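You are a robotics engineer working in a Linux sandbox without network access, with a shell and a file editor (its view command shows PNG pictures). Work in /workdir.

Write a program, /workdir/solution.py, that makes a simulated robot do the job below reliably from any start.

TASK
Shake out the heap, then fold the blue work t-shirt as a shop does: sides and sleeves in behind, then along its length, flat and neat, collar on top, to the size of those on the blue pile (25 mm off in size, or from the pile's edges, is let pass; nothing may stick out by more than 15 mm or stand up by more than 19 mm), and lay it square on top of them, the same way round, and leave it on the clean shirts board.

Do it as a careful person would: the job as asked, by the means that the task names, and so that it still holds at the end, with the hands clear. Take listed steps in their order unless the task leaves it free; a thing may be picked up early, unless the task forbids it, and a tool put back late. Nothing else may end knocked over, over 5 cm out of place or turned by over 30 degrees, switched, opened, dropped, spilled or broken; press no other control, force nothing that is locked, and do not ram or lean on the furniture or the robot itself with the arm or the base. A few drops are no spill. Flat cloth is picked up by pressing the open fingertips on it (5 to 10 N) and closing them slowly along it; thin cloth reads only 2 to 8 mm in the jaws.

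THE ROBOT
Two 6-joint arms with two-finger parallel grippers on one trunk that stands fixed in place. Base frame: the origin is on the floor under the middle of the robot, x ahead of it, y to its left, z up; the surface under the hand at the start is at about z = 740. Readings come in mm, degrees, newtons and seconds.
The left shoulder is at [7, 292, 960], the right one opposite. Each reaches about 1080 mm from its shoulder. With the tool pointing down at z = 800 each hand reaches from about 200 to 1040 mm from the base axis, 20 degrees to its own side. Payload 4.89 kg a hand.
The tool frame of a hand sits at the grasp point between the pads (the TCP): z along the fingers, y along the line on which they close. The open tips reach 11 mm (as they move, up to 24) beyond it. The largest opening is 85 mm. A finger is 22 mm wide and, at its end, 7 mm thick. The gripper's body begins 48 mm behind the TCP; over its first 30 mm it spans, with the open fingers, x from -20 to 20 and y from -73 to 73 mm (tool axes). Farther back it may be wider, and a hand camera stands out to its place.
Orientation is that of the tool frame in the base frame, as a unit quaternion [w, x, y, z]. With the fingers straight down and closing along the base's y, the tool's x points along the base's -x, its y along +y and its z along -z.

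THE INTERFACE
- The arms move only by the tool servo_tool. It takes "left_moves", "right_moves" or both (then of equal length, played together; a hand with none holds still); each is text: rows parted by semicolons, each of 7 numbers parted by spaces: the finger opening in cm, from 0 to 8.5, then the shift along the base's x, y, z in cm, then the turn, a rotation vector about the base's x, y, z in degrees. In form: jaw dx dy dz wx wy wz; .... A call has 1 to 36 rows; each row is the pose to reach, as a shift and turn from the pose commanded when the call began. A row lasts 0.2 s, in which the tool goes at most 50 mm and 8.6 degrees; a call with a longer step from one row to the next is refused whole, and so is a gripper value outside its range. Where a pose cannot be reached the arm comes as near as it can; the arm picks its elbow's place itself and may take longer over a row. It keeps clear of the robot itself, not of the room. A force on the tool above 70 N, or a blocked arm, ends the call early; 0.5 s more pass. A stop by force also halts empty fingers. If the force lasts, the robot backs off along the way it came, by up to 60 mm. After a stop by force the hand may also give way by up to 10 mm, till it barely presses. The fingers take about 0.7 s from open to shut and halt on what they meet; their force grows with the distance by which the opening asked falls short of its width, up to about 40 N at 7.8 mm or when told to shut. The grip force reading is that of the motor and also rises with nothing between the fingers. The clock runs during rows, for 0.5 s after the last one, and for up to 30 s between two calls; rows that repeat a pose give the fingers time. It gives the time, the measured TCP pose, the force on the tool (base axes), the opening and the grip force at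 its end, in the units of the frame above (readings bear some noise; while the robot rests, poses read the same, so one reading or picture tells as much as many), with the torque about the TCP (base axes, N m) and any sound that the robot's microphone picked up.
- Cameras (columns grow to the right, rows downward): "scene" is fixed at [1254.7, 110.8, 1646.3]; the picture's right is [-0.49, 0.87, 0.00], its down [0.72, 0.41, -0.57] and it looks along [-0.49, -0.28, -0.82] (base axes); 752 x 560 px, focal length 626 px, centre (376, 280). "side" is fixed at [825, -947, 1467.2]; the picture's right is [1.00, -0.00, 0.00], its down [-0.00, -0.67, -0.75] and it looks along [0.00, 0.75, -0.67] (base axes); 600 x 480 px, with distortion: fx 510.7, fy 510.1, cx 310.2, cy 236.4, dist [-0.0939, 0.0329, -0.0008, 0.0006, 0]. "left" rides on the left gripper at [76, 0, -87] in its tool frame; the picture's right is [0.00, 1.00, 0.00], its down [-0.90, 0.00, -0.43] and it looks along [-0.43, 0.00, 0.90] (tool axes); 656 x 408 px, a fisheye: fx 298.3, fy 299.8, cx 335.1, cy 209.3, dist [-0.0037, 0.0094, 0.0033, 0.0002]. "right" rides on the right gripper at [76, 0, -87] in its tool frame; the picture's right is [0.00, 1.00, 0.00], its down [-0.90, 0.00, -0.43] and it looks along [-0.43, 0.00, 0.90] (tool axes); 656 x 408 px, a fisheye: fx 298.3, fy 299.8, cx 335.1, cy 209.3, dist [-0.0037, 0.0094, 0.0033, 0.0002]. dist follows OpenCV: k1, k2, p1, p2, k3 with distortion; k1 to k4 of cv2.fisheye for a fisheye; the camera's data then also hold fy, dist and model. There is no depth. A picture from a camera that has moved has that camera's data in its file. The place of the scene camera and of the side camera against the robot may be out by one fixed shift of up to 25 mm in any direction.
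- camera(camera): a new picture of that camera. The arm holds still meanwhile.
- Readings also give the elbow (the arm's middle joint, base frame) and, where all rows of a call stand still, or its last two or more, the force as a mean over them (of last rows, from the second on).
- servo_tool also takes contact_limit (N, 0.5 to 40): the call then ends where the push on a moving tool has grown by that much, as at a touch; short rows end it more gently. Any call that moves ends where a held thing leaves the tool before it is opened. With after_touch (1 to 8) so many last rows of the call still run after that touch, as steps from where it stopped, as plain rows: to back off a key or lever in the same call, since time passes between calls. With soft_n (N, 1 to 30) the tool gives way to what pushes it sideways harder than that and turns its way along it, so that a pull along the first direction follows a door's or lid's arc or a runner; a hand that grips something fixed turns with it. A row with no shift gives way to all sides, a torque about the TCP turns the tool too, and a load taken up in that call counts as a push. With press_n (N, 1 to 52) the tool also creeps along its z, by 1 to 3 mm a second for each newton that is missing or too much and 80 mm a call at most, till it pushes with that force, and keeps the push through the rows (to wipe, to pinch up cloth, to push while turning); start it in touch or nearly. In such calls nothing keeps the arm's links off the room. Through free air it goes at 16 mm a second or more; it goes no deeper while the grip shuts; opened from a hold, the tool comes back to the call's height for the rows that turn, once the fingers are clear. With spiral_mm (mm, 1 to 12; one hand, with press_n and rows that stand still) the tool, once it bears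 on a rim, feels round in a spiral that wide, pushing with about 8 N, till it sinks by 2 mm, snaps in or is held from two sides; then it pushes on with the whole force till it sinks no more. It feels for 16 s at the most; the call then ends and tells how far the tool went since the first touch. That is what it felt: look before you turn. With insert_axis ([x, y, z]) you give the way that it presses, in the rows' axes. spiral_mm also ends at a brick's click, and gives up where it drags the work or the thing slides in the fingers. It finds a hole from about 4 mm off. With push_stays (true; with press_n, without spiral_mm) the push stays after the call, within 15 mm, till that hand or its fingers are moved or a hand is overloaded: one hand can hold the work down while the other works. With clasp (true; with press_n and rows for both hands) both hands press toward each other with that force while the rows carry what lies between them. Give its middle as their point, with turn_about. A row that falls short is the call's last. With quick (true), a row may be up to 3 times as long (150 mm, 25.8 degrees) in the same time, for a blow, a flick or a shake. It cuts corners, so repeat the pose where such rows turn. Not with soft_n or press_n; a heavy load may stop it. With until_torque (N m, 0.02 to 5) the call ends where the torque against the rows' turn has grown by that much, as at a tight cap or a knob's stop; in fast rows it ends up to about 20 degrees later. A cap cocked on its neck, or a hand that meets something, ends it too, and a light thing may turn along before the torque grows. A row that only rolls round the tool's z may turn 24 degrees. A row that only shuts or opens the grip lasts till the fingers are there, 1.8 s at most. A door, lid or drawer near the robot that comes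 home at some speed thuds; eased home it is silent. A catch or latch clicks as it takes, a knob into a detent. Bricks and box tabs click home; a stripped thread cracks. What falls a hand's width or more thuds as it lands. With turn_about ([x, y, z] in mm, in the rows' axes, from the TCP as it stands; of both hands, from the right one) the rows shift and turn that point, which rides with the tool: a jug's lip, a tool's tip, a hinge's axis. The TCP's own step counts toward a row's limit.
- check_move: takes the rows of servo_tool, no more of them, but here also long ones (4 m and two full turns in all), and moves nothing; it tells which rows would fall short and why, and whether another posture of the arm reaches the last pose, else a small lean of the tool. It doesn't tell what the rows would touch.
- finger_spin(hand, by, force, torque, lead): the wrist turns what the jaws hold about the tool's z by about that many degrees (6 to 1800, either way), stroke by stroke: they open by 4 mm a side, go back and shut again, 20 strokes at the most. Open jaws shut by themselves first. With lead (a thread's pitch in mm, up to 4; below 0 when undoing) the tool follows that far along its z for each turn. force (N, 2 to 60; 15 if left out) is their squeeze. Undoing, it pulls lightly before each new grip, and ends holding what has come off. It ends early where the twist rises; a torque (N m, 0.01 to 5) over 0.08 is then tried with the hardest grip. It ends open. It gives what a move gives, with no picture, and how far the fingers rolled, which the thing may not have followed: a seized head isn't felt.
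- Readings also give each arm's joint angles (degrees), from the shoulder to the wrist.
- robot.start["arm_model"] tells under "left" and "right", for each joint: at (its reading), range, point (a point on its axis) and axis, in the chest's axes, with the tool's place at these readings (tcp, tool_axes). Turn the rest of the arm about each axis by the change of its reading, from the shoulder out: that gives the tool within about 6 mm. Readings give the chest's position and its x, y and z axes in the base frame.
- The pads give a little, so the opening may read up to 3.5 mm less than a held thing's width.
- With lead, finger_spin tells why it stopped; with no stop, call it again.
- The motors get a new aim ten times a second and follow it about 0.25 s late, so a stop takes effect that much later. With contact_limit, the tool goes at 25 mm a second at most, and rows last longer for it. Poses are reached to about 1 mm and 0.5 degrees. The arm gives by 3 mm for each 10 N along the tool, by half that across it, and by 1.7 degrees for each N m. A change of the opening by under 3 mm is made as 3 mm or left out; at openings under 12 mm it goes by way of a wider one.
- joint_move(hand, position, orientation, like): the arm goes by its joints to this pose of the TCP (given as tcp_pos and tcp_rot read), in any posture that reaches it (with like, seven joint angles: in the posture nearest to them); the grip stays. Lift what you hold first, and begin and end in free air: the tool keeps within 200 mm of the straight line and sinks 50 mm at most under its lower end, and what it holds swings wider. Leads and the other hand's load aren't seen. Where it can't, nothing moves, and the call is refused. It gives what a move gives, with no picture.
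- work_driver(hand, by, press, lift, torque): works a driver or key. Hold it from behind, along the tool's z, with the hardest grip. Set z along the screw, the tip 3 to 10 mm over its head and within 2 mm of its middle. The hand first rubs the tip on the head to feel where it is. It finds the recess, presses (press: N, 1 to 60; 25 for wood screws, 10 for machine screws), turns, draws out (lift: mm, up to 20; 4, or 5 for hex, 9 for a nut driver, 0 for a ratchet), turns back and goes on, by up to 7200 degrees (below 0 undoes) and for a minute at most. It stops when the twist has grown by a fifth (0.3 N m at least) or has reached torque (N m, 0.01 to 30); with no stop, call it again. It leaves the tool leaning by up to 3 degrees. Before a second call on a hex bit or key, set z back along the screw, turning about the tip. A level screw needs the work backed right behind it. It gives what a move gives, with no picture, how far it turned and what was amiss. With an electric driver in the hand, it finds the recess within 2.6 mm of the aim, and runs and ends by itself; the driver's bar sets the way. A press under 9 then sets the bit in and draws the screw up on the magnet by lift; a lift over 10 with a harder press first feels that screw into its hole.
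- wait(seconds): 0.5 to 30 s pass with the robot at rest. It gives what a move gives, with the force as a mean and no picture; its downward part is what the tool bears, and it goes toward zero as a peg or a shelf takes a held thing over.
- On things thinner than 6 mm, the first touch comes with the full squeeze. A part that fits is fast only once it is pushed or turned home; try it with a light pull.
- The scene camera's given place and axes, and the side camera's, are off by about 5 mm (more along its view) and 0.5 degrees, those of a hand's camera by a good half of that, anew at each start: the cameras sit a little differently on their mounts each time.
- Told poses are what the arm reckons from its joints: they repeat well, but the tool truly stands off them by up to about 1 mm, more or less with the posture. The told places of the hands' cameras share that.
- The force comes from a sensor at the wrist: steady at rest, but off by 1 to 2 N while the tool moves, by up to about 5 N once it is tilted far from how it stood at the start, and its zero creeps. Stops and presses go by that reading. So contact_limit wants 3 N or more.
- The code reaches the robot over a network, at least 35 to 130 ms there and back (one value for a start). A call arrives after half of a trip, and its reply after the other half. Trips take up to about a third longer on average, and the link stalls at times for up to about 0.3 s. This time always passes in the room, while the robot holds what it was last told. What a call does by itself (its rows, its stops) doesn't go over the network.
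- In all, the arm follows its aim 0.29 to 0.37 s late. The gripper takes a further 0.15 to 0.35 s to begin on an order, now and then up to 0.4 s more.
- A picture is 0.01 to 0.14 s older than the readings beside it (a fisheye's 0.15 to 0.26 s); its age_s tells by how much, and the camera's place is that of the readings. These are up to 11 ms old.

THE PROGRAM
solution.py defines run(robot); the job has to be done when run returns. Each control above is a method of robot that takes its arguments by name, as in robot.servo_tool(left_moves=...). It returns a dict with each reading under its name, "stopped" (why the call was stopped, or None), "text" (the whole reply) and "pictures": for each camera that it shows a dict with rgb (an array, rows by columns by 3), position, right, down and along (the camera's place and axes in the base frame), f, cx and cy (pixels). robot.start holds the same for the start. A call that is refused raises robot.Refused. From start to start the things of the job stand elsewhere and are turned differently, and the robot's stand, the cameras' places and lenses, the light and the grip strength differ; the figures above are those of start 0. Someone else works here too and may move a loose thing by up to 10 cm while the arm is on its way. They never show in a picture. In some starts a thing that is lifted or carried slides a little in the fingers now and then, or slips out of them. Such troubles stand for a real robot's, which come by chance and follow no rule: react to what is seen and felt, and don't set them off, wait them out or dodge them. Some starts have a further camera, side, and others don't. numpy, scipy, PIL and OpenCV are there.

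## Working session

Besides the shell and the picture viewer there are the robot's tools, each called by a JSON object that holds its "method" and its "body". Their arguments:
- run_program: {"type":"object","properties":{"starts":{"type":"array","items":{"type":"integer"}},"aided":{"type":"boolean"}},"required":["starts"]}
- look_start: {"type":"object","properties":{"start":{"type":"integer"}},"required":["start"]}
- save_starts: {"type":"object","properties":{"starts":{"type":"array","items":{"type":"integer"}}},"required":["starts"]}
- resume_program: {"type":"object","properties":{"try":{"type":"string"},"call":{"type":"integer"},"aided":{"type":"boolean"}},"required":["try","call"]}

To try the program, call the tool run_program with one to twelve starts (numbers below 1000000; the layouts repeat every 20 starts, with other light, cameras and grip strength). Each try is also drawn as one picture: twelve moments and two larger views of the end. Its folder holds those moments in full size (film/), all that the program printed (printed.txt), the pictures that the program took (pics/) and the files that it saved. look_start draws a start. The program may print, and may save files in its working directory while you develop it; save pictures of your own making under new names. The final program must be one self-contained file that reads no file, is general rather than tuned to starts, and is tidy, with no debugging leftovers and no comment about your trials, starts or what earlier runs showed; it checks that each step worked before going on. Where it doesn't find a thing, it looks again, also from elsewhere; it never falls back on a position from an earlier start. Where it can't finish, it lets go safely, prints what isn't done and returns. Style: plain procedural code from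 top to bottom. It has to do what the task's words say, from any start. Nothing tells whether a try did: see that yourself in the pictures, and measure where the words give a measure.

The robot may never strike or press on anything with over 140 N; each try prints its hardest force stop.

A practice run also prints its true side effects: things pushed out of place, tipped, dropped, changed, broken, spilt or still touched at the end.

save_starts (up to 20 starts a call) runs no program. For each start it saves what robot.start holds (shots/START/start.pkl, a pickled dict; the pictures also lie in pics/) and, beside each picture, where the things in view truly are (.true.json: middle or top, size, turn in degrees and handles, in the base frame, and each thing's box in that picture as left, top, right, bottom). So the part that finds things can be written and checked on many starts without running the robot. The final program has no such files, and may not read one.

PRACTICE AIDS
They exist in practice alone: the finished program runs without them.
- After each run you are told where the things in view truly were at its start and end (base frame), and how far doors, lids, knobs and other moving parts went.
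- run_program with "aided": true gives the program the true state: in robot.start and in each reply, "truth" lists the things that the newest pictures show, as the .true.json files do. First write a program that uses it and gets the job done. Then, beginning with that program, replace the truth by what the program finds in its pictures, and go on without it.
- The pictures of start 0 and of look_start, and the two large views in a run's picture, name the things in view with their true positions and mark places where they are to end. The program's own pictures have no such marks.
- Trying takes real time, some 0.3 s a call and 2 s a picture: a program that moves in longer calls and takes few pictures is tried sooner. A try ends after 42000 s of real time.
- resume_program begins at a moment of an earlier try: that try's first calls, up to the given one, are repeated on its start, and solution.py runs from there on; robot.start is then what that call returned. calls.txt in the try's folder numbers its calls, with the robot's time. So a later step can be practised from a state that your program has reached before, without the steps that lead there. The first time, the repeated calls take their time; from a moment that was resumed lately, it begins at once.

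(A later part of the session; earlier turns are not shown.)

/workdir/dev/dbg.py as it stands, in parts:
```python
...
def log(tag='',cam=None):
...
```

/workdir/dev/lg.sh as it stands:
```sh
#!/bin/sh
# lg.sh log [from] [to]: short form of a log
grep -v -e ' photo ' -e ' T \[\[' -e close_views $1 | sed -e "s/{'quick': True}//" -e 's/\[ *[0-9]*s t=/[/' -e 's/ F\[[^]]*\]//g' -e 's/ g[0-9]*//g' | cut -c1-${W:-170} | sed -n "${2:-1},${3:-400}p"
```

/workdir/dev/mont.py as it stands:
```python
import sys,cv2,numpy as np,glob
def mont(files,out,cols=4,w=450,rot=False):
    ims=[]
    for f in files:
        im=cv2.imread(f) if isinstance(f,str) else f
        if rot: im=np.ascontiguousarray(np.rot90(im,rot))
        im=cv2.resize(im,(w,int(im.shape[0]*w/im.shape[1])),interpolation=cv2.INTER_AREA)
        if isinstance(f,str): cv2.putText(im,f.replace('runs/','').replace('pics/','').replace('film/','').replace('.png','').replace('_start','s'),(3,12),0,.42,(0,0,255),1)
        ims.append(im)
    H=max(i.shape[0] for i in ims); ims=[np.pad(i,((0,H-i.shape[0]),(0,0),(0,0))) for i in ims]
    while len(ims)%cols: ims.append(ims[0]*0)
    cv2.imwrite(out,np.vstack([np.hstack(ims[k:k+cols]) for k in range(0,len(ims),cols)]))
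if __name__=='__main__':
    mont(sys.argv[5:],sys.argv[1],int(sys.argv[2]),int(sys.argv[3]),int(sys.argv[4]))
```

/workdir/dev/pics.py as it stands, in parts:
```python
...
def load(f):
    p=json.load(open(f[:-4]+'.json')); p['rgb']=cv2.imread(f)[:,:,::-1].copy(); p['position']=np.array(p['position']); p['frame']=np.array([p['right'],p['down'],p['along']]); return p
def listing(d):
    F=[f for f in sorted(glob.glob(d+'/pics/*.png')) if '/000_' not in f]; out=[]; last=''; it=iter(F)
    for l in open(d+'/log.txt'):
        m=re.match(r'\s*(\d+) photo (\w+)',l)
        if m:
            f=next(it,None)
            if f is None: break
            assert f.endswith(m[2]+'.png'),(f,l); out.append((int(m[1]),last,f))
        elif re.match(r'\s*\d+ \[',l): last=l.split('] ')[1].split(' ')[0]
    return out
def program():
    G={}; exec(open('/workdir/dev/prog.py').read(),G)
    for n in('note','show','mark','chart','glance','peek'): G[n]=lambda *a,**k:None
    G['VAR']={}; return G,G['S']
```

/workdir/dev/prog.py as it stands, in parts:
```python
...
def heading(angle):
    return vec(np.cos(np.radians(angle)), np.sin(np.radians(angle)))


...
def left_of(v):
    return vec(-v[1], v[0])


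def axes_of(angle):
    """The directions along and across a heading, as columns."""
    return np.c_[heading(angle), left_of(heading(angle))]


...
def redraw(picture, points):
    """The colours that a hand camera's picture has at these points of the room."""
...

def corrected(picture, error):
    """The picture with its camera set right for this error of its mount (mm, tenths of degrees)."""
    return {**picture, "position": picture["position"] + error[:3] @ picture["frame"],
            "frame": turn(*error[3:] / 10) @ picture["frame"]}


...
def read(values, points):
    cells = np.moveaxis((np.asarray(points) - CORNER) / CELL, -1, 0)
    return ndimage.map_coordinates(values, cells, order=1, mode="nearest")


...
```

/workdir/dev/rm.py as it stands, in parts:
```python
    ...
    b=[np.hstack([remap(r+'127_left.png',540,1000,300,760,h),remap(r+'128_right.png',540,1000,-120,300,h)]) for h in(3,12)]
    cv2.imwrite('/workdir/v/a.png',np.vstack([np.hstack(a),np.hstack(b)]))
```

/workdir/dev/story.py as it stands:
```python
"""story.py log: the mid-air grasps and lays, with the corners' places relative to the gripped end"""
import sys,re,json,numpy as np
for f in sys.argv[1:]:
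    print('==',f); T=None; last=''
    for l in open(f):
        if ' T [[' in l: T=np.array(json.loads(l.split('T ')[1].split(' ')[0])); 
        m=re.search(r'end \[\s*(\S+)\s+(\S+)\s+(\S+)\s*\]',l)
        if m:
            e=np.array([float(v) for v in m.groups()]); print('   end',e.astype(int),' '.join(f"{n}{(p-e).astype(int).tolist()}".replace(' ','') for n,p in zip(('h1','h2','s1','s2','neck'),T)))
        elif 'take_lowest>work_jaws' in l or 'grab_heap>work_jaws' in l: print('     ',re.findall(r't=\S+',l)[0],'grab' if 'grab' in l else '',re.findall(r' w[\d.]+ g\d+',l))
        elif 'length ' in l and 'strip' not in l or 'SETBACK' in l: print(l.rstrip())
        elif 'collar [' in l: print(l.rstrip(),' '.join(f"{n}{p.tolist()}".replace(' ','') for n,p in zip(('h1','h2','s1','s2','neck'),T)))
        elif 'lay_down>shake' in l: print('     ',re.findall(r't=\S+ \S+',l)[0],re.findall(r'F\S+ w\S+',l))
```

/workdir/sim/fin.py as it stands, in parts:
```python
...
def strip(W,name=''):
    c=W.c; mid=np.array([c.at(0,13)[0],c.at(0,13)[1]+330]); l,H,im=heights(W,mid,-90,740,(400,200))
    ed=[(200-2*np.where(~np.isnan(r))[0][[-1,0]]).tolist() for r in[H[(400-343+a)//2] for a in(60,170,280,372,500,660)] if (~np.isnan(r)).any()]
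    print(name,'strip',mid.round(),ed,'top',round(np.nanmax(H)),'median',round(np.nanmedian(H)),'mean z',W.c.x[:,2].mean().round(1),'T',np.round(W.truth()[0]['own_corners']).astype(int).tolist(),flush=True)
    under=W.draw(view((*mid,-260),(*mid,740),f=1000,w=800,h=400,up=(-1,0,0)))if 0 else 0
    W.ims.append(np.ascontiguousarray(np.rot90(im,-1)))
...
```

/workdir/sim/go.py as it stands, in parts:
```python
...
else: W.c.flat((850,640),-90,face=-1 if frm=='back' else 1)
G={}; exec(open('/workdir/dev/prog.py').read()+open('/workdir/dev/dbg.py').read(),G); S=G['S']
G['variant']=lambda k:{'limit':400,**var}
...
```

```bash
cd /workdir; cat > dev/final.py <<'E'
"""final.py RUN: last height chart and overhead picture of each stacked shirt, with the true pile drawn in"""
import sys,re,glob; sys.path.insert(0,'/workdir/dev'); from pics import *
G,S=program(); globals().update({k:G[k] for k in('heading','left_of','redraw','TABLE','axes_of','corrected')})
tiles=[]
for d in sorted(glob.glob(f'/workdir/runs/{sys.argv[1]}_*')):
    txt=open(d+'/log.txt').read()
    if ' own [[' not in txt: continue
    head,tail=txt.rsplit(' own [[',1); L=listing(d); n=int(re.findall(r'(\d+) photo right',head)[-1]); f=[f for a,w,f in L if a==n][0]
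    mount=np.array(re.search(r'mount \[([^\]]*)\]',txt)[1].split(),float)
    P=[json.loads(p) for p in re.findall(r' P (\S+)',head)]; top=[p for q in P for p in q if p[2]==778][-1]; mid=np.array(top[:2],float); yaw=top[3]+90
    T=re.findall(r' T (\S+) (\S+) (\S+) (\[.*?\]) (.*)',head)[-1]; C=(np.array(json.loads(T[4]))[:,:2]-mid)@axes_of(yaw); own=(np.array(json.loads(T[0]))[:,:2]-mid)@axes_of(yaw)
    along,across=np.meshgrid(np.arange(-225,226,1.),np.arange(-185,186,1.),indexing='ij')
    plane=mid+along[...,None]*heading(yaw)+across[...,None]*left_of(heading(yaw))
    rgb=np.uint8(np.clip(redraw(corrected(load(f),mount),np.dstack([plane,np.full(along.shape,800.)]))[...,::-1]*1.2,0,255))
    cv2.rectangle(rgb,(185-143,225-186),(185+143,225+186),(0,255,255),1)
    for p in C: cv2.circle(rgb,(int(185+p[1]),int(225+p[0])),3,(0,0,255),-1)
    for p in own: cv2.circle(rgb,(int(185+p[1]),int(225+p[0])),3,(0,255,0),-1)
    hi=cv2.resize(cv2.imread(sorted(glob.glob(d+'/high*.png'))[-1]),(371,451))
    t=np.vstack([rgb[::-1,::-1],hi]).copy(); cv2.putText(t,f'{d[-3:]} top {T[2]}',(3,14),0,.55,(0,0,255),2); tiles.append(t)
    est=[l for l in re.findall(r'pile (\d+) \[\s*(\S+)\s+(\S+?)\s*\] (\S+) (\d+) (\d+)',head)][-2]; e=np.array(est[1:4],float)
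    print(d[-3:],'top',T[2],'corners',C.round().astype(int).tolist(),'neck',own[4].round(),'pile est err',((e[:2]-mid)@axes_of(yaw)).round(1),round(e[2]-yaw,1),est[4:])
tiles+=[np.zeros_like(tiles[0])]*(-len(tiles)%5)
cv2.imwrite('/workdir/v/a.png',np.vstack([np.hstack(tiles[i:i+5]) for i in range(0,len(tiles),5)]))
E
python3 dev/final.py 015
```

```text
263 top 824.0 corners [[144, 152], [-191, 134], [-184, -131], [163, -111]] neck [167.   6.] pile est err [-1.4 -1.6] 0.8 ('371', '287')
264 top 822.0 corners [[141, 147], [-177, 138], [-184, -135], [166, -120]] neck [170.  -6.] pile est err [-2.5  0.3] 0.4 ('369', '287')
268 top 823.0 corners [[159, 112], [-179, 114], [-177, -140], [149, -170]] neck [173. -37.] pile est err [ 0.9 -1.3] 0.6 ('373', '289')
269 top 825.0 corners [[166, 130], [-179, 127], [-174, -136], [151, -151]] neck [185.  -8.] pile est err [ 0.2 -1.3] 0.5 ('370', '288')
271 top 824.0 corners [[151, 143], [-184, 133], [-176, -132], [164, -123]] neck [171.  -1.] pile est err [-1.7  0.4] 0.7 ('369', '287')
272 top 821.0 corners [[148, 135], [-192, 138], [-185, -139], [156, -127]] neck [163. -10.] pile est err [-2.  -2.4] 0.3 ('369', '288')
273 top 825.0 corners [[147, 145], [-185, 139], [-184, -125], [163, -125]] neck [166.  -2.] pile est err [ 1.2 -2.2] -0.1 ('371', '287')
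274 top 824.0 corners [[153, 139], [-173, 144], [-173, -131], [153, -142]] neck [172. -12.] pile est err [1.6 1.4] 0.7 ('373', '289')
276 top 825.0 corners [[162, 129], [-179, 134], [-174, -139], [167, -121]] neck [171. -13.] pile est err [ 0.2 -2.1] 0.2 ('370', '287')
277 top 822.0 corners [[144, 148], [-186, 131], [-179, -132], [164, -131]] neck [169.  -6.] pile est err [2.9 0.4] 0.3 ('372', '287')
```

View /workdir/v/a.png

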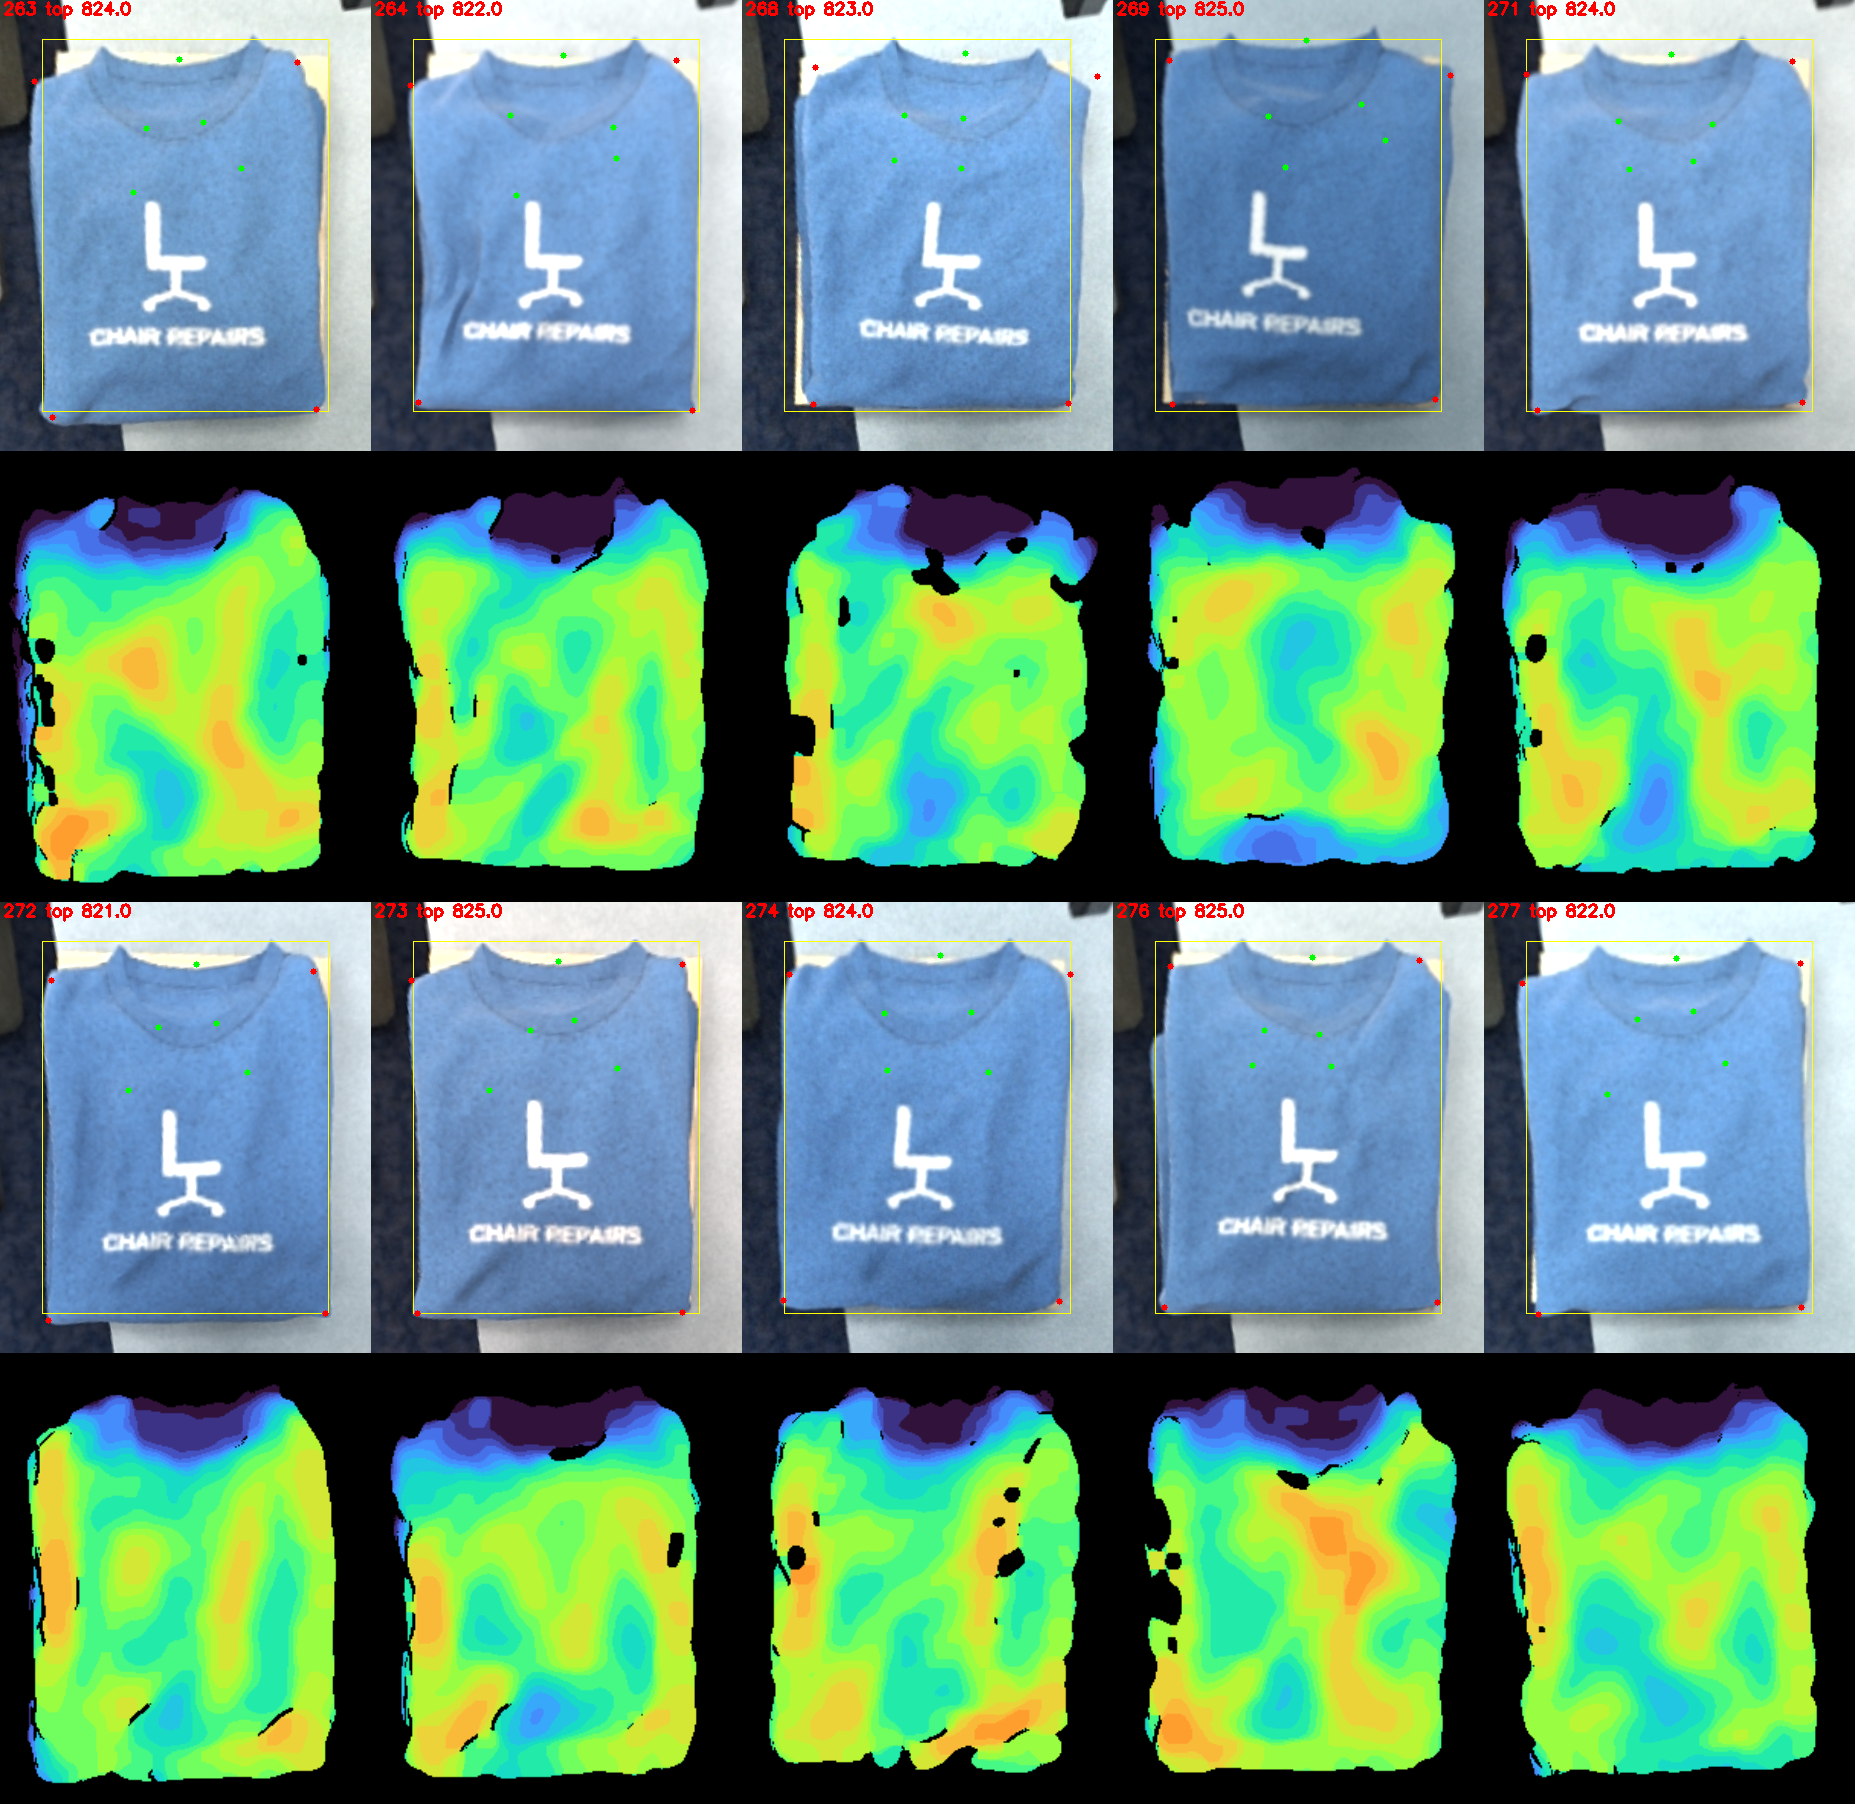

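```bash
cd /workdir; python3 - <<'E'
import re,glob,json,numpy as np
for d in sorted(glob.glob('runs/015_*')):
    t=open(d+'/log.txt').read()
    if 'stack heights' not in t: continue
    out=[];top=None;rt=0
    for l in t.split('\n'):
        m=re.match(r'\s+T \S+ \S+ (\S+)',l)
        if m: top=m[1]
        m=re.match(r'\s*\d+ \[\s*(\d+)s',l)
        if m: rt=int(m[1])
        if 'stack heights' in l: out.append(f'{top}@{rt}')
        if l.strip().startswith('pat '): out.append('-'+l.strip()[4:].replace(' ','')+'>')
    print(d[-3:],*out)
    print('    ',re.findall(r'strip near .* (length.*)',t)[-1],re.findall(r'pile \d+ (.*?\] \S+)',t.split('fold_onto_pile')[0])[-1])
E
W=200 sh dev/lg.sh runs/015_start268/log.txt | grep -n -A22 "nudge_board" | tail -24; grep "strip near" runs/015_start268/log.txt;  grep -A12 "fold_onto_pile>move" runs/015_start268/log.txt | grep " T " | uniq
```

```text
263 830.0@6546 -[-144.94.]240> 822.0@6729 -[-134.88.]00> 823.0@6907 -[-137.72.]1030> 824.0@7151
     length 685 axis -97.6 [ 697.4 -177.6] 82.8
264 825.0@6117 -[-75.111.]1030> 825.0@6411 -[-136.94.]240> 824.0@6605 -[-48.118.]1030> 822.0@6915
     length 690 axis -98.5 [ 697.3 -171.4] 81.4
268 827.0@5272 -[46.-35.]00> 827.0@5454 -[-119.-86.]00> 823.0@5686 -[-21.108.]500> 823.0@5825
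     length 681 axis -97.4 [ 707.4 -168.3] 82.6
269 834.0@8851 -[-106.36.]1030> 825.0@9004
     length 680 axis -99.4 [ 698.3 -163. ] 80.5
271 827.0@6242 -[16.-27.]00> 824.0@6423
     length 678 axis -98.3 [ 701.3 -165.6] 81.7
272 824.0@6726 -[-181.105.]240> 821.0@6906
     length 686 axis -97.8 [ 712.1 -168.3] 82.3
273 828.0@6716 -[-146.117.]1030> 825.0@7052
     length 686 axis -97.2 [ 712.3 -170.1] 82.9
274 824.0@6512 -[-139.84.]00> 824.0@6684 -[-133.87.]00> 824.0@6831 -[-138.75.]500> 824.0@6998
     length 686 axis -97.3 [ 709.8 -164.2] 82.7
276 828.0@6264 -[20.-32.]1030> 824.0@6564 -[11.-26.]240> 822.0@6729 -[-1.-20.]1030> 825.0@7035
     length 676 axis -97.8 [ 702.1 -167.1] 82.2
277 822.0@6235
     length 684 axis -96.9 [ 707.  -165.1] 83.3
97: 98 [186.8] nudge_board>move  l:[609,400,440,0,20,0] w84.7 r:[682,-365,3,83,1,12] w0.0
98: 99 [188.8] nudge_board>move  l:[610,400,440,0,20,0] w84.7 r:[682,-376,173,83,2,12] w0.0
99-100 [190.7] look_at_pile>over_pile>move  l:[611,400,440,0,20,0] w84.7 r:[685,-236,410,90,0,0] w85.0
100-         P [[711,-161,781,-9],[706,-169,778,-8],[718,-154,758,-10],[711,-161,744,-9]]
101-      pile 27 [ 707.4 -168.3] 82.6 373 289 [ 692.5725  -243.70428]
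102-102 [194.2] fold_onto_pile>pinch>move  l:[887,334,5,-7,-8,1] w36.4 r:[674,362,8,11,26,5] w36.4
103-103 [197.0] fold_onto_pile>pinch>work_jaws {'press_n': 7} l:[887,334,4,-7,-8,1] w11.9 r:[676,363,8,11,26,5] w11.9
104-104 [203.9] stack_shirt>fold_onto_pile>pinch  l:[887,334,4,-7,-8,1] w3.8 r:[676,363,9,11,26,5] w3.1
105-105 [208.8] stack_shirt>fold_onto_pile>move  l:[816,-230,171,-8,17,-16] w2.4 r:[602,-200,169,11,5,15] w2.8
106-108 [210.7] stack_shirt>fold_onto_pile>move  l:[807,-299,107,-8,23,-22] w2.4 r:[594,-268,105,5,12,28] w2.8
107-111 [212.8] stack_shirt>fold_onto_pile>move  l:[799,-359,68,-8,31,-33] w2.4 r:[586,-327,62,0,24,42] w2.4
108-114 [215.2] stack_shirt>fold_onto_pile>let_go  l:[778,-336,99,-8,31,-33] w30.4 r:[570,-357,92,0,24,42] w29.7
109-115 [219.2] stack_shirt>fold_onto_pile>move  l:[610,400,441,0,20,-1] w85.0 r:[570,-357,182,-1,24,42] w29.7
110-      stack heights [53. 65. 73. 77. 79.] rim 27.0
111-      pat [ 46. -35.] 0 0
112-125 [229.8] check_stack>pat>move  l:[611,400,440,0,20,0] w85.0 r:[748,-126,89,83,0,0] w0.0
113-126 [232.2] stack_shirt>check_stack>pat {'contact_limit': 7} l:[610,400,440,0,20,0] w85.0 r:[749,-126,60,83,0,0] w0.0 stopped in row 2 (right hand): the force on the tool changed by as much as was ask
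114-127 [233.3] check_stack>pat>move  l:[611,400,440,0,20,0] w85.0 r:[749,-127,129,83,0,0] w0.0
115-      stack heights [53. 65. 71. 75. 77.] rim 27.0
116-      pat [-119.  -86.] 0 0
117-137 [243.4] check_stack>pat>move  l:[610,400,440,0,20,0] w85.0 r:[777,-297,87,83,0,0] w0.0
118-138 [245.8] stack_shirt>check_stack>pat {'contact_limit': 7} l:[610,400,440,0,20,0] w85.0 r:[778,-297,57,83,0,0] w0.0 stopped in row 2 (right hand): the force on the tool changed by as much as was ask
119-139 [246.9] check_stack>pat>move  l:[610,399,440,0,20,0] w85.0 r:[778,-297,125,83,0,0] w0.0
120-      stack heights [51. 63. 69. 73. 77.] rim 27.0
      strip near [-140, -143, -141, -139, -137, -138, -136, -134, -132, -130, -128, -126, -127, -125, -126, -126, -124, -125, -125, -123, -118, -119, -119, -120, -119, -119, -120, -120, -121, -121, -122, -122, -121, -121, -122, -122, -123, -123, -124, -124] far [145, 147, 144, 143, 143, 143, 145, 147, 148, 148, 147, 149, 149, 150, 147, 150, 149, 150, 149, 147, 146, 146, 145, 145, 144, 143, 141, 140, 139, 136, 136, 135, 134, 132, 131, 128, 127, 124, 131, 131] length 681 axis -97.4
         T [[697,23,790],[753,18,794],[682,-17,798],[750,-25,808],[764,63,742]] 0.25 926.0 [724, -90, 821] [[623, 74, 754], [579, -211, 907], [837, -230, 915], [893, 38, 754]]
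         T [[697,23,790],[753,18,794],[682,-17,798],[750,-25,808],[764,63,742]] 0.25 926.0 [724, -89, 821] [[623, 74, 754], [579, -211, 907], [837, -230, 915], [893, 38, 754]]
         T [[695,-10,795],[753,-19,798],[680,-53,797],[748,-63,809],[765,28,752]] 0.27 864.0 [720, -132, 804] [[615, 44, 774], [570, -274, 838], [828, -297, 854], [893, 6, 773]]
         T [[695,-10,795],[753,-19,798],[680,-53,797],[748,-63,809],[765,28,752]] 0.27 863.0 [720, -132, 804] [[615, 44, 774], [570, -274, 838], [828, -297, 854], [893, 6, 773]]
         T [[697,-56,796],[756,-67,799],[682,-100,797],[747,-114,811],[767,-3,790]] 0.29 827.0 [718, -183, 800] [[617, 4, 797], [565, -334, 802], [820, -357, 819], [895, -44, 790]]
         T [[698,-56,796],[756,-67,799],[682,-99,797],[747,-114,811],[767,-3,790]] 0.29 827.0 [718, -183, 800] [[617, 4, 797], [565, -333, 802], [820, -357, 819], [895, -44, 790]]
         T [[698,-56,796],[756,-67,798],[682,-99,797],[747,-113,810],[767,-3,790]] 0.29 827.0 [718, -182, 800] [[617, 4, 797], [568, -331, 805], [820, -363, 794], [894, -44, 787]]
```

```bash
cd /workdir; python3 dev/story.py runs/015_start266/log.txt runs/015_start278/log.txt runs/015_start269/log.txt | cut -c1-190
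```

```text
== runs/015_start266/log.txt
      collar [848. 196. -84.] error 3.19 h1[713,75,743] h2[817,101,742] s1[726,-42,752] s2[738,142,741] neck[916,51,744]
      t=21.7] grab [' w85.2 g0', ' w5.2 g21']
   end [ 576  -52 1060] h1[27,-100,88] h2[108,-103,76] s1[114,26,9] s2[-7,-53,4] neck[71,9,42]
      t=40.1]  [' w2.4 g21', ' w4.8 g20']
      length 394
   end [577  88 924] h1[84,26,209] h2[-6,8,0] s1[98,61,126] s2[50,20,727] neck[50,92,475]
      t=62.5]  [' w2.4 g20', ' w2.4 g21']
      length 726
      t=68.3] spread_further>lay_down>shake ['F[-0.4,-0.6,-0.8] w2.4', 'F[0.1,1.1,0.0] w2.4']
      collar [759. 474. -45.] error 1.24 h1[688,162,755] h2[1046,-108,761] s1[626,113,742] s2[987,639,744] neck[764,465,742]
      t=103.5] spread_further>lay_down>shake ['F[-0.9,-1.2,-0.4] w4.0', 'F[-0.1,1.9,-0.1] w2.4']
      collar [868. 531. -83.] error 1.29 h1[1012,314,773] h2[1052,-106,758] s1[892,403,752] s2[561,327,705] neck[867,521,742]
   end [642 -21 992] h1[42,195,227] h2[34,-2,-3] s1[5,201,62] s2[-17,162,613] neck[-35,56,370]
      t=150.1]  [' w6.4 g6', ' w0.0 g17']
   end [676 -15 992] h1[7,190,227] h2[-1,-8,-3] s1[-30,196,62] s2[-52,157,613] neck[-70,50,370]
      t=163.3]  [' w6.4 g6', ' w3.2 g21']
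      length 656
      t=169.8] spread_further>lay_down>shake ['F[-0.7,-0.7,-0.8] w4.8', 'F[-0.2,1.0,0.1] w3.2']
      collar [711. 448. -47.] error 2.08 h1[740,157,757] h2[1036,-118,797] s1[589,90,745] s2[1015,622,758] neck[717,443,742]
      SETBACK the left hand lost the cloth
      collar [700. 120.  92.] error 4.94 h1[790,387,742] h2[763,216,778] s1[756,138,741] s2[615,254,741] neck[557,192,696]
      t=225.1] grab [' w85.2 g0', ' w0.0 g16']
      t=229.3] grab [' w85.2 g0', ' w2.0 g21']
   end [609 -69 928] h1[-43,-64,79] h2[37,-33,531] s1[92,-91,-34] s2[58,10,-187] neck[-41,-71,-190]
      t=247.8]  [' w4.4 g21', ' w1.6 g21']
      length 521
   end [ 596   42 1235] h1[28,61,388] h2[-5,5,2] s1[112,2,147] s2[95,68,112] neck[34,96,224]
      t=273.7]  [' w4.4 g20', ' w3.6 g21']
      length 417
   end [ 674 -175  957] h1[-66,95,339] h2[-54,56,705] s1[-73,91,212] s2[14,-4,2] neck[-56,174,60]
      t=298.5]  [' w4.8 g5', ' w3.2 g21']
      length 698
      t=306.8] spread_further>lay_down>shake ['F[-0.2,-0.1,-0.7] w4.8', 'F[0.1,1.2,-0.1] w3.2']
      collar [1002.  -53.   57.] error 5.16 h1[718,106,755] h2[1038,-114,789] s1[953,408,770] s2[967,610,746] neck[831,536,742]
== runs/015_start278/log.txt
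      collar [847. 197. -84.] error 3.31 h1[713,75,743] h2[817,101,742] s1[726,-42,752] s2[738,142,741] neck[916,51,744]
      t=24.9] grab [' w85.3 g0', ' w5.9 g10']
   end [ 589  -74 1056] h1[6,-59,90] h2[65,-29,112] s1[159,-57,55] s2[7,7,8] neck[180,-10,92]
      t=44.7]  [' w3.2 g6', ' w4.9 g25']
      length 395
   end [628 138 921] h1[24,50,226] h2[2,15,-3] s1[85,-33,88] s2[17,-28,734] neck[111,-68,409]
      t=68.7]  [' w3.2 g5', ' w3.2 g6']
      length 729
      t=74.4] spread_further>lay_down>shake ['F[-0.1,0.0,-0.9] w2.7', 'F[0.0,0.6,-1.0] w3.2']
      collar [714. 446. -38.] error 1.17 h1[703,185,748] h2[1062,-119,761] s1[624,71,747] s2[1017,638,755] neck[726,436,742]
      t=105.2] spread_further>lay_down>shake ['F[-0.1,-0.7,-1.4] w4.1', 'F[0.4,1.6,-1.0] w3.2']
      collar [861. 530. -85.] error 1.87 h1[761,-130,742] h2[1099,-110,744] s1[914,377,750] s2[579,355,673] neck[863,515,742]
      SETBACK the sides are not folded in evenly
      collar [815. 728. -95.] error 1.9 h1[741,59,742] h2[740,121,742] s1[752,558,741] s2[860,591,762] neck[816,713,742]
      t=169.9] spread_further>lay_down>shake ['F[0.1,-0.5,-1.6] w3.5', 'F[0.0,0.4,-0.9] w3.5']
      collar [924. 554. -83.] error 4.56 h1[972,-92,746] h2[792,-47,743] s1[600,363,743] s2[862,436,748] neck[923,539,746]
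      t=201.3] spread_further>lay_down>shake ['F[-0.1,-0.2,-1.4] w2.4', 'F[-0.3,0.8,-0.9] w4.3']
      collar [881. 521. -78.] error 1.31 h1[795,-69,742] h2[900,-74,758] s1[888,456,750] s2[577,304,730] neck[889,509,742]
      t=231.1] spread_further>lay_down>shake ['F[0.2,0.0,-1.5] w2.7', 'F[-0.4,0.7,-0.6] w3.5']
      collar [865. 531. -78.] error 0.78 h1[940,-89,745] h2[838,-79,742] s1[573,288,732] s2[879,441,763] neck[865,517,742]
      t=261.8] spread_further>lay_down>shake ['F[0.0,0.4,-1.1] w4.1', 'F[0.2,0.3,-1.5] w2.4']
      collar [858. 516. -72.] error 1.54 h1[867,-63,742] h2[829,-30,745] s1[874,500,750] s2[579,261,740] neck[866,503,742]
   end [683 102 957] h1[-64,-1,525] h2[-67,6,592] s1[26,64,139] s2[-68,-23,113] neck[8,30,-1]
      t=305.5]  [' w3.2 g25', ' w4.3 g25']
      length 692
      t=311.0] spread_further>lay_down>shake ['F[-0.5,-0.3,-0.9] w3.2', 'F[-0.2,0.7,-0.9] w4.1']
      collar [1095.   27. -173.] error 4.84 h1[929,389,742] h2[936,445,751] s1[836,52,742] s2[820,43,748] neck[1071,-103,762]
== runs/015_start269/log.txt
      collar [721.  46.   5.] error 5.16 h1[713,75,743] h2[817,101,742] s1[726,-42,752] s2[738,142,741] neck[916,51,744]
      t=23.2] grab [' w85.1 g0', ' w5.3 g23']
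   end [ 598  -81 1062] h1[1,-57,80] h2[58,-11,106] s1[140,-61,51] s2[5,11,-1] neck[174,-17,89]
      t=43.8]  [' w3.0 g5', ' w5.3 g22']
      length 387
   end [643  32 919] h1[42,133,236] h2[-7,-3,-6] s1[38,83,91] s2[5,90,734] neck[81,54,411]
      t=64.7]  [' w2.7 g4', ' w2.3 g23']
      length 730
      t=70.5] spread_further>lay_down>shake ['F[-0.4,-0.8,-1.5] w2.7', 'F[-0.5,0.6,-1.0] w2.3']
      collar [715. 453. -41.] error 0.7 h1[775,143,760] h2[1047,-125,787] s1[606,93,751] s2[1006,637,757] neck[719,447,742]
      t=107.4] spread_further>lay_down>shake ['F[-0.5,-1.6,-0.9] w1.9', 'F[-0.4,0.9,-0.7] w2.3']
      collar [1011. -126.   99.] error 5.5 h1[728,-179,742] h2[1063,-117,748] s1[920,400,753] s2[577,341,673] neck[855,518,744]
   end [642  24 995] h1[-46,89,232] h2[41,6,-5] s1[-7,82,21] s2[-22,123,544] neck[-30,88,297]
      t=152.8]  [' w4.9 g4', ' w2.3 g23']
      length 656
      t=158.7] spread_further>lay_down>shake ['F[0.0,-0.5,-1.4] w4.9', 'F[-0.4,0.8,-0.8] w2.3']
      collar [1064.  478.  186.] error 5.34 h1[774,204,748] h2[1066,-103,754] s1[576,123,722] s2[984,595,741] neck[671,472,742]
   end [645   8 951] h1[8,-8,-6] h2[-39,79,222] s1[-20,92,674] s2[17,129,45] neck[-3,94,354]
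      t=210.3]  [' w3.4 g7', ' w2.7 g22']
      length 702
      t=216.3] spread_further>lay_down>shake ['F[0.1,-0.7,-1.3] w3.4', 'F[-0.4,0.1,-1.2] w2.7']
      collar [691. 464. -39.] error 1.08 h1[1056,-119,777] h2[749,166,747] s1[1010,638,769] s2[580,96,744] neck[697,460,742]
      t=245.6] spread_further>lay_down>shake ['F[-0.5,-0.3,-1.6] w4.2', 'F[-0.5,0.2,-1.1] w2.7']
      collar [878. 544. -89.] error 2.3 h1[1082,-114,742] h2[751,-121,742] s1[572,393,675] s2[897,412,753] neck[872,536,742]
      t=274.9] spread_further>lay_down>shake ['F[0.0,-1.3,-1.4] w2.3', 'F[-0.1,0.0,-0.6] w2.3']
      collar [878. 558. -88.] error 2.27 h1[641,-100,746] h2[1051,-115,747] s1[879,423,754] s2[582,421,666] neck[872,550,742]
```

```bash
cd /workdir; ls runs/015_start266/map* runs/015_start278/map* runs/015_start269/map* | xargs -n1 basename | tr '\n' ' '; python3 dev/mont.py v/a.png 4 480 0 $(ls runs/015_start266/map* | sed -n '4,9p') $(ls runs/015_start278/map* | sed -n '4,13p') $(ls runs/015_start269/map* | sed -n '4,11p')
```

```text
map01_002.png map02_004.png map04_012.png map05_015.png map10_045.png map11_059.png map16_088.png map17_102.png map26_149.png map01_002.png map02_004.png map04_012.png map05_015.png map10_045.png map11_059.png map14_080.png map17_102.png map18_113.png map19_124.png map20_137.png map22_147.png map23_154.png map24_161.png map25_168.png map26_173.png map29_206.png map30_213.png map31_220.png map32_227.png map01_002.png map02_004.png map04_012.png map05_015.png map10_045.png map11_059.png map12_072.png map13_075.png map14_086.png map15_097.png map16_108.png map17_119.png map20_140.png 
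```

View /workdir/v/a.png

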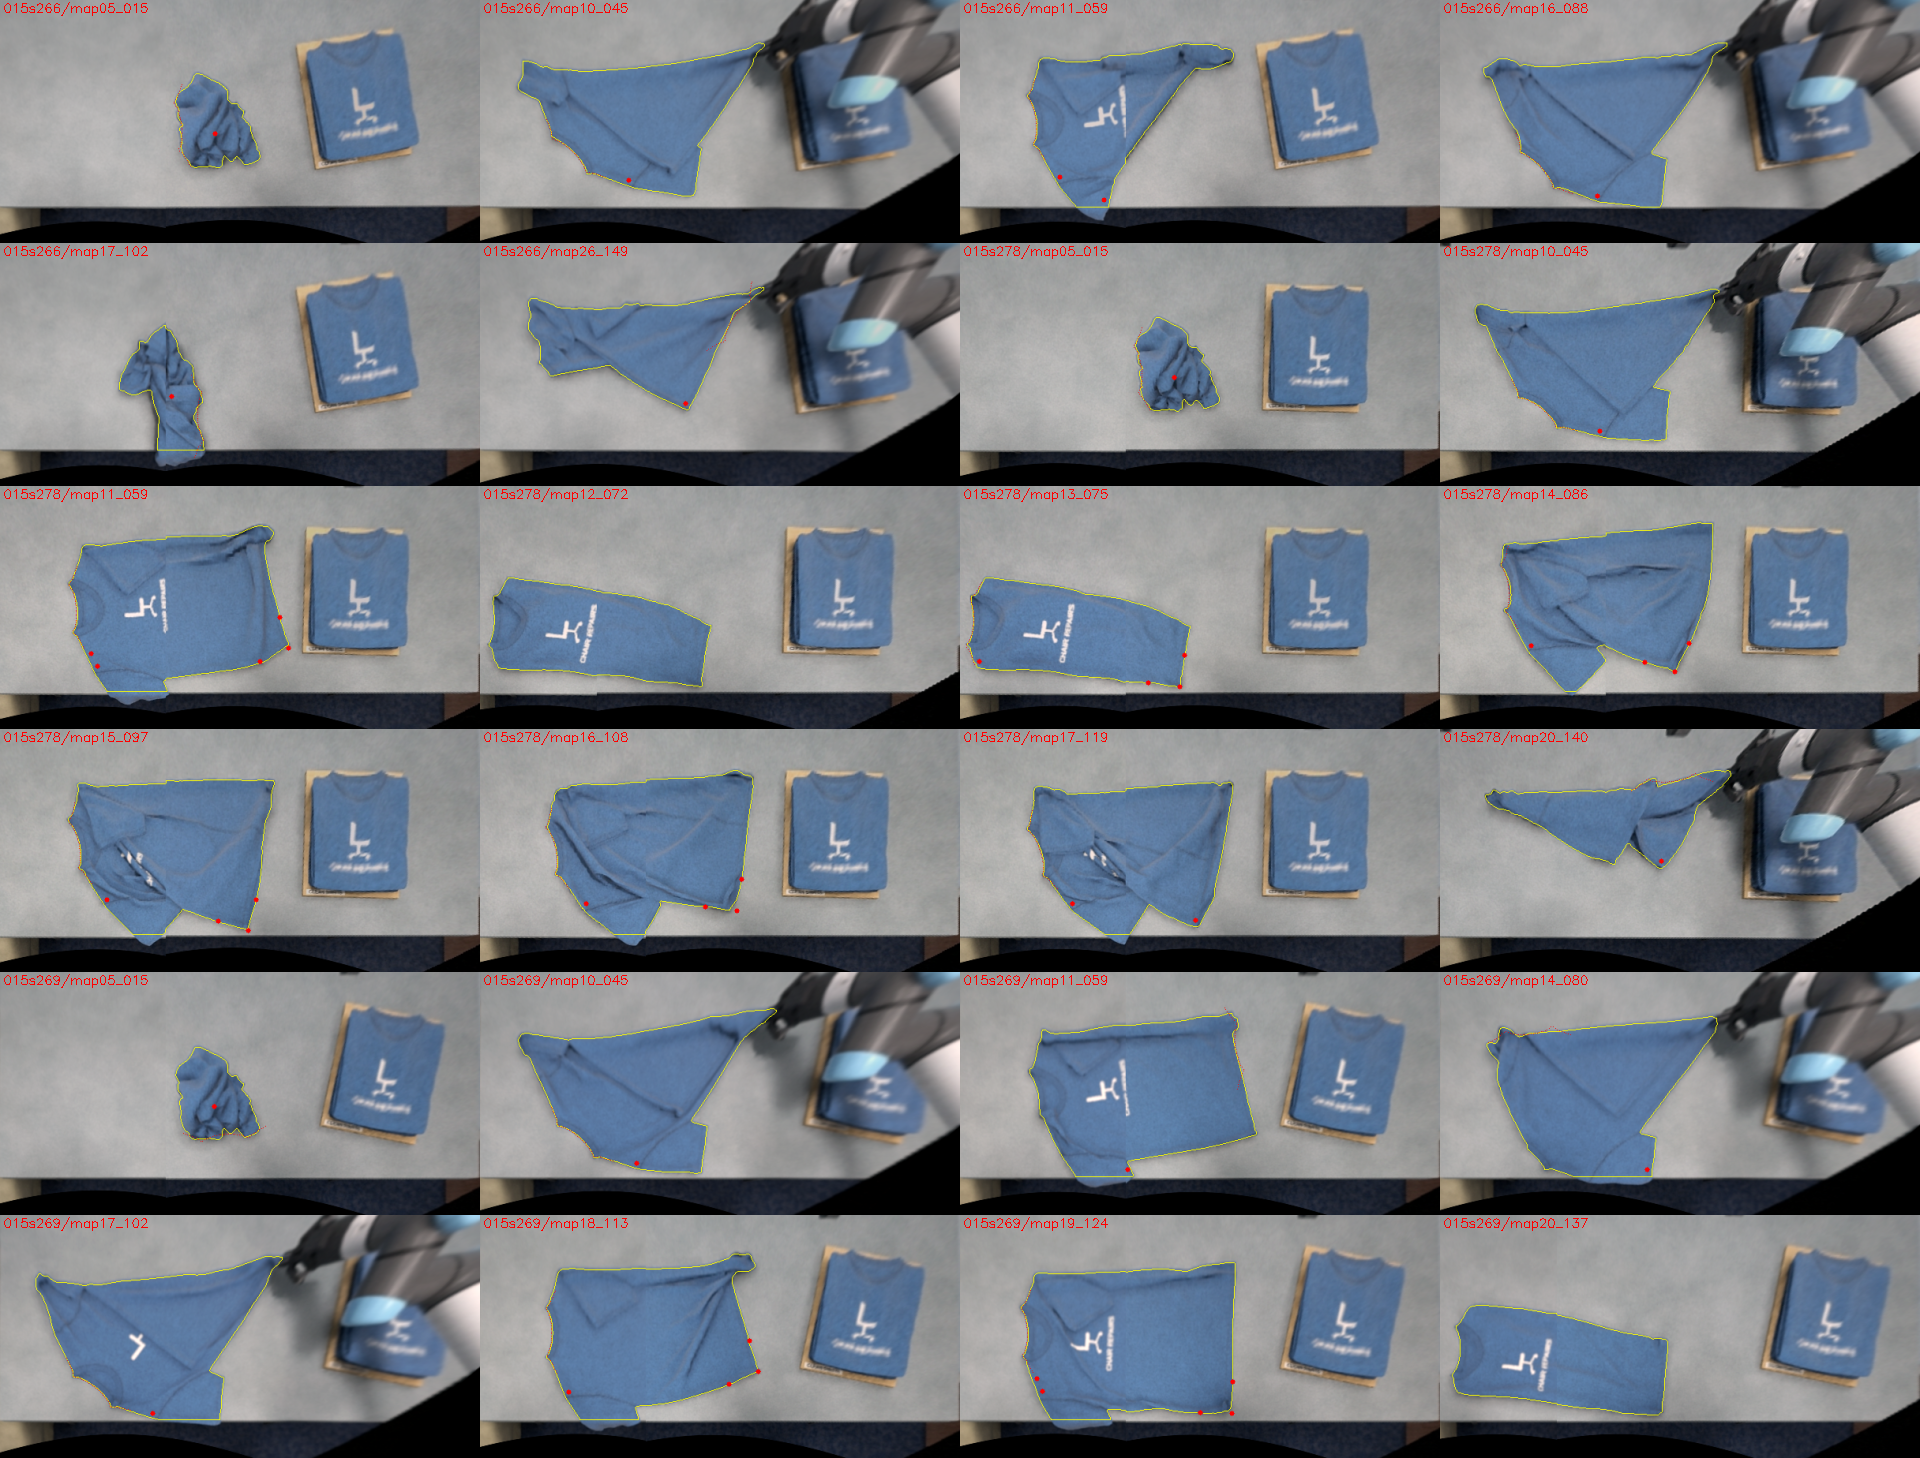

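```bash
cd /workdir; python3 - <<'E'
import glob,cv2,numpy as np,re
B={1,5,6,7,8,9,15,18,19}
for name,want in (('a',True),('b',False)):
    tiles=[]
    for d in sorted(glob.glob('runs/01[345]_*')):
        k=int(d.split('start')[1])
        if ((k%20) in B)!=want: continue
        F=sorted(glob.glob(d+'/map*'))[4:6]
        if len(F)<2: continue
        for f in F:
            im=cv2.imread(f)[30:300,20:420].copy(); cv2.putText(im,d[5:8]+' '+str(k),(3,16),0,.6,(0,0,255),2); tiles.append(cv2.resize(im,None,fx=.8,fy=.8,interpolation=cv2.INTER_AREA))
    tiles+=[np.zeros_like(tiles[0])]*(-len(tiles)%6)
    cv2.imwrite(f'v/{name}.png',np.vstack([np.hstack(tiles[i:i+6]) for i in range(0,len(tiles),6)]))
E
```

```text
(no output)
```

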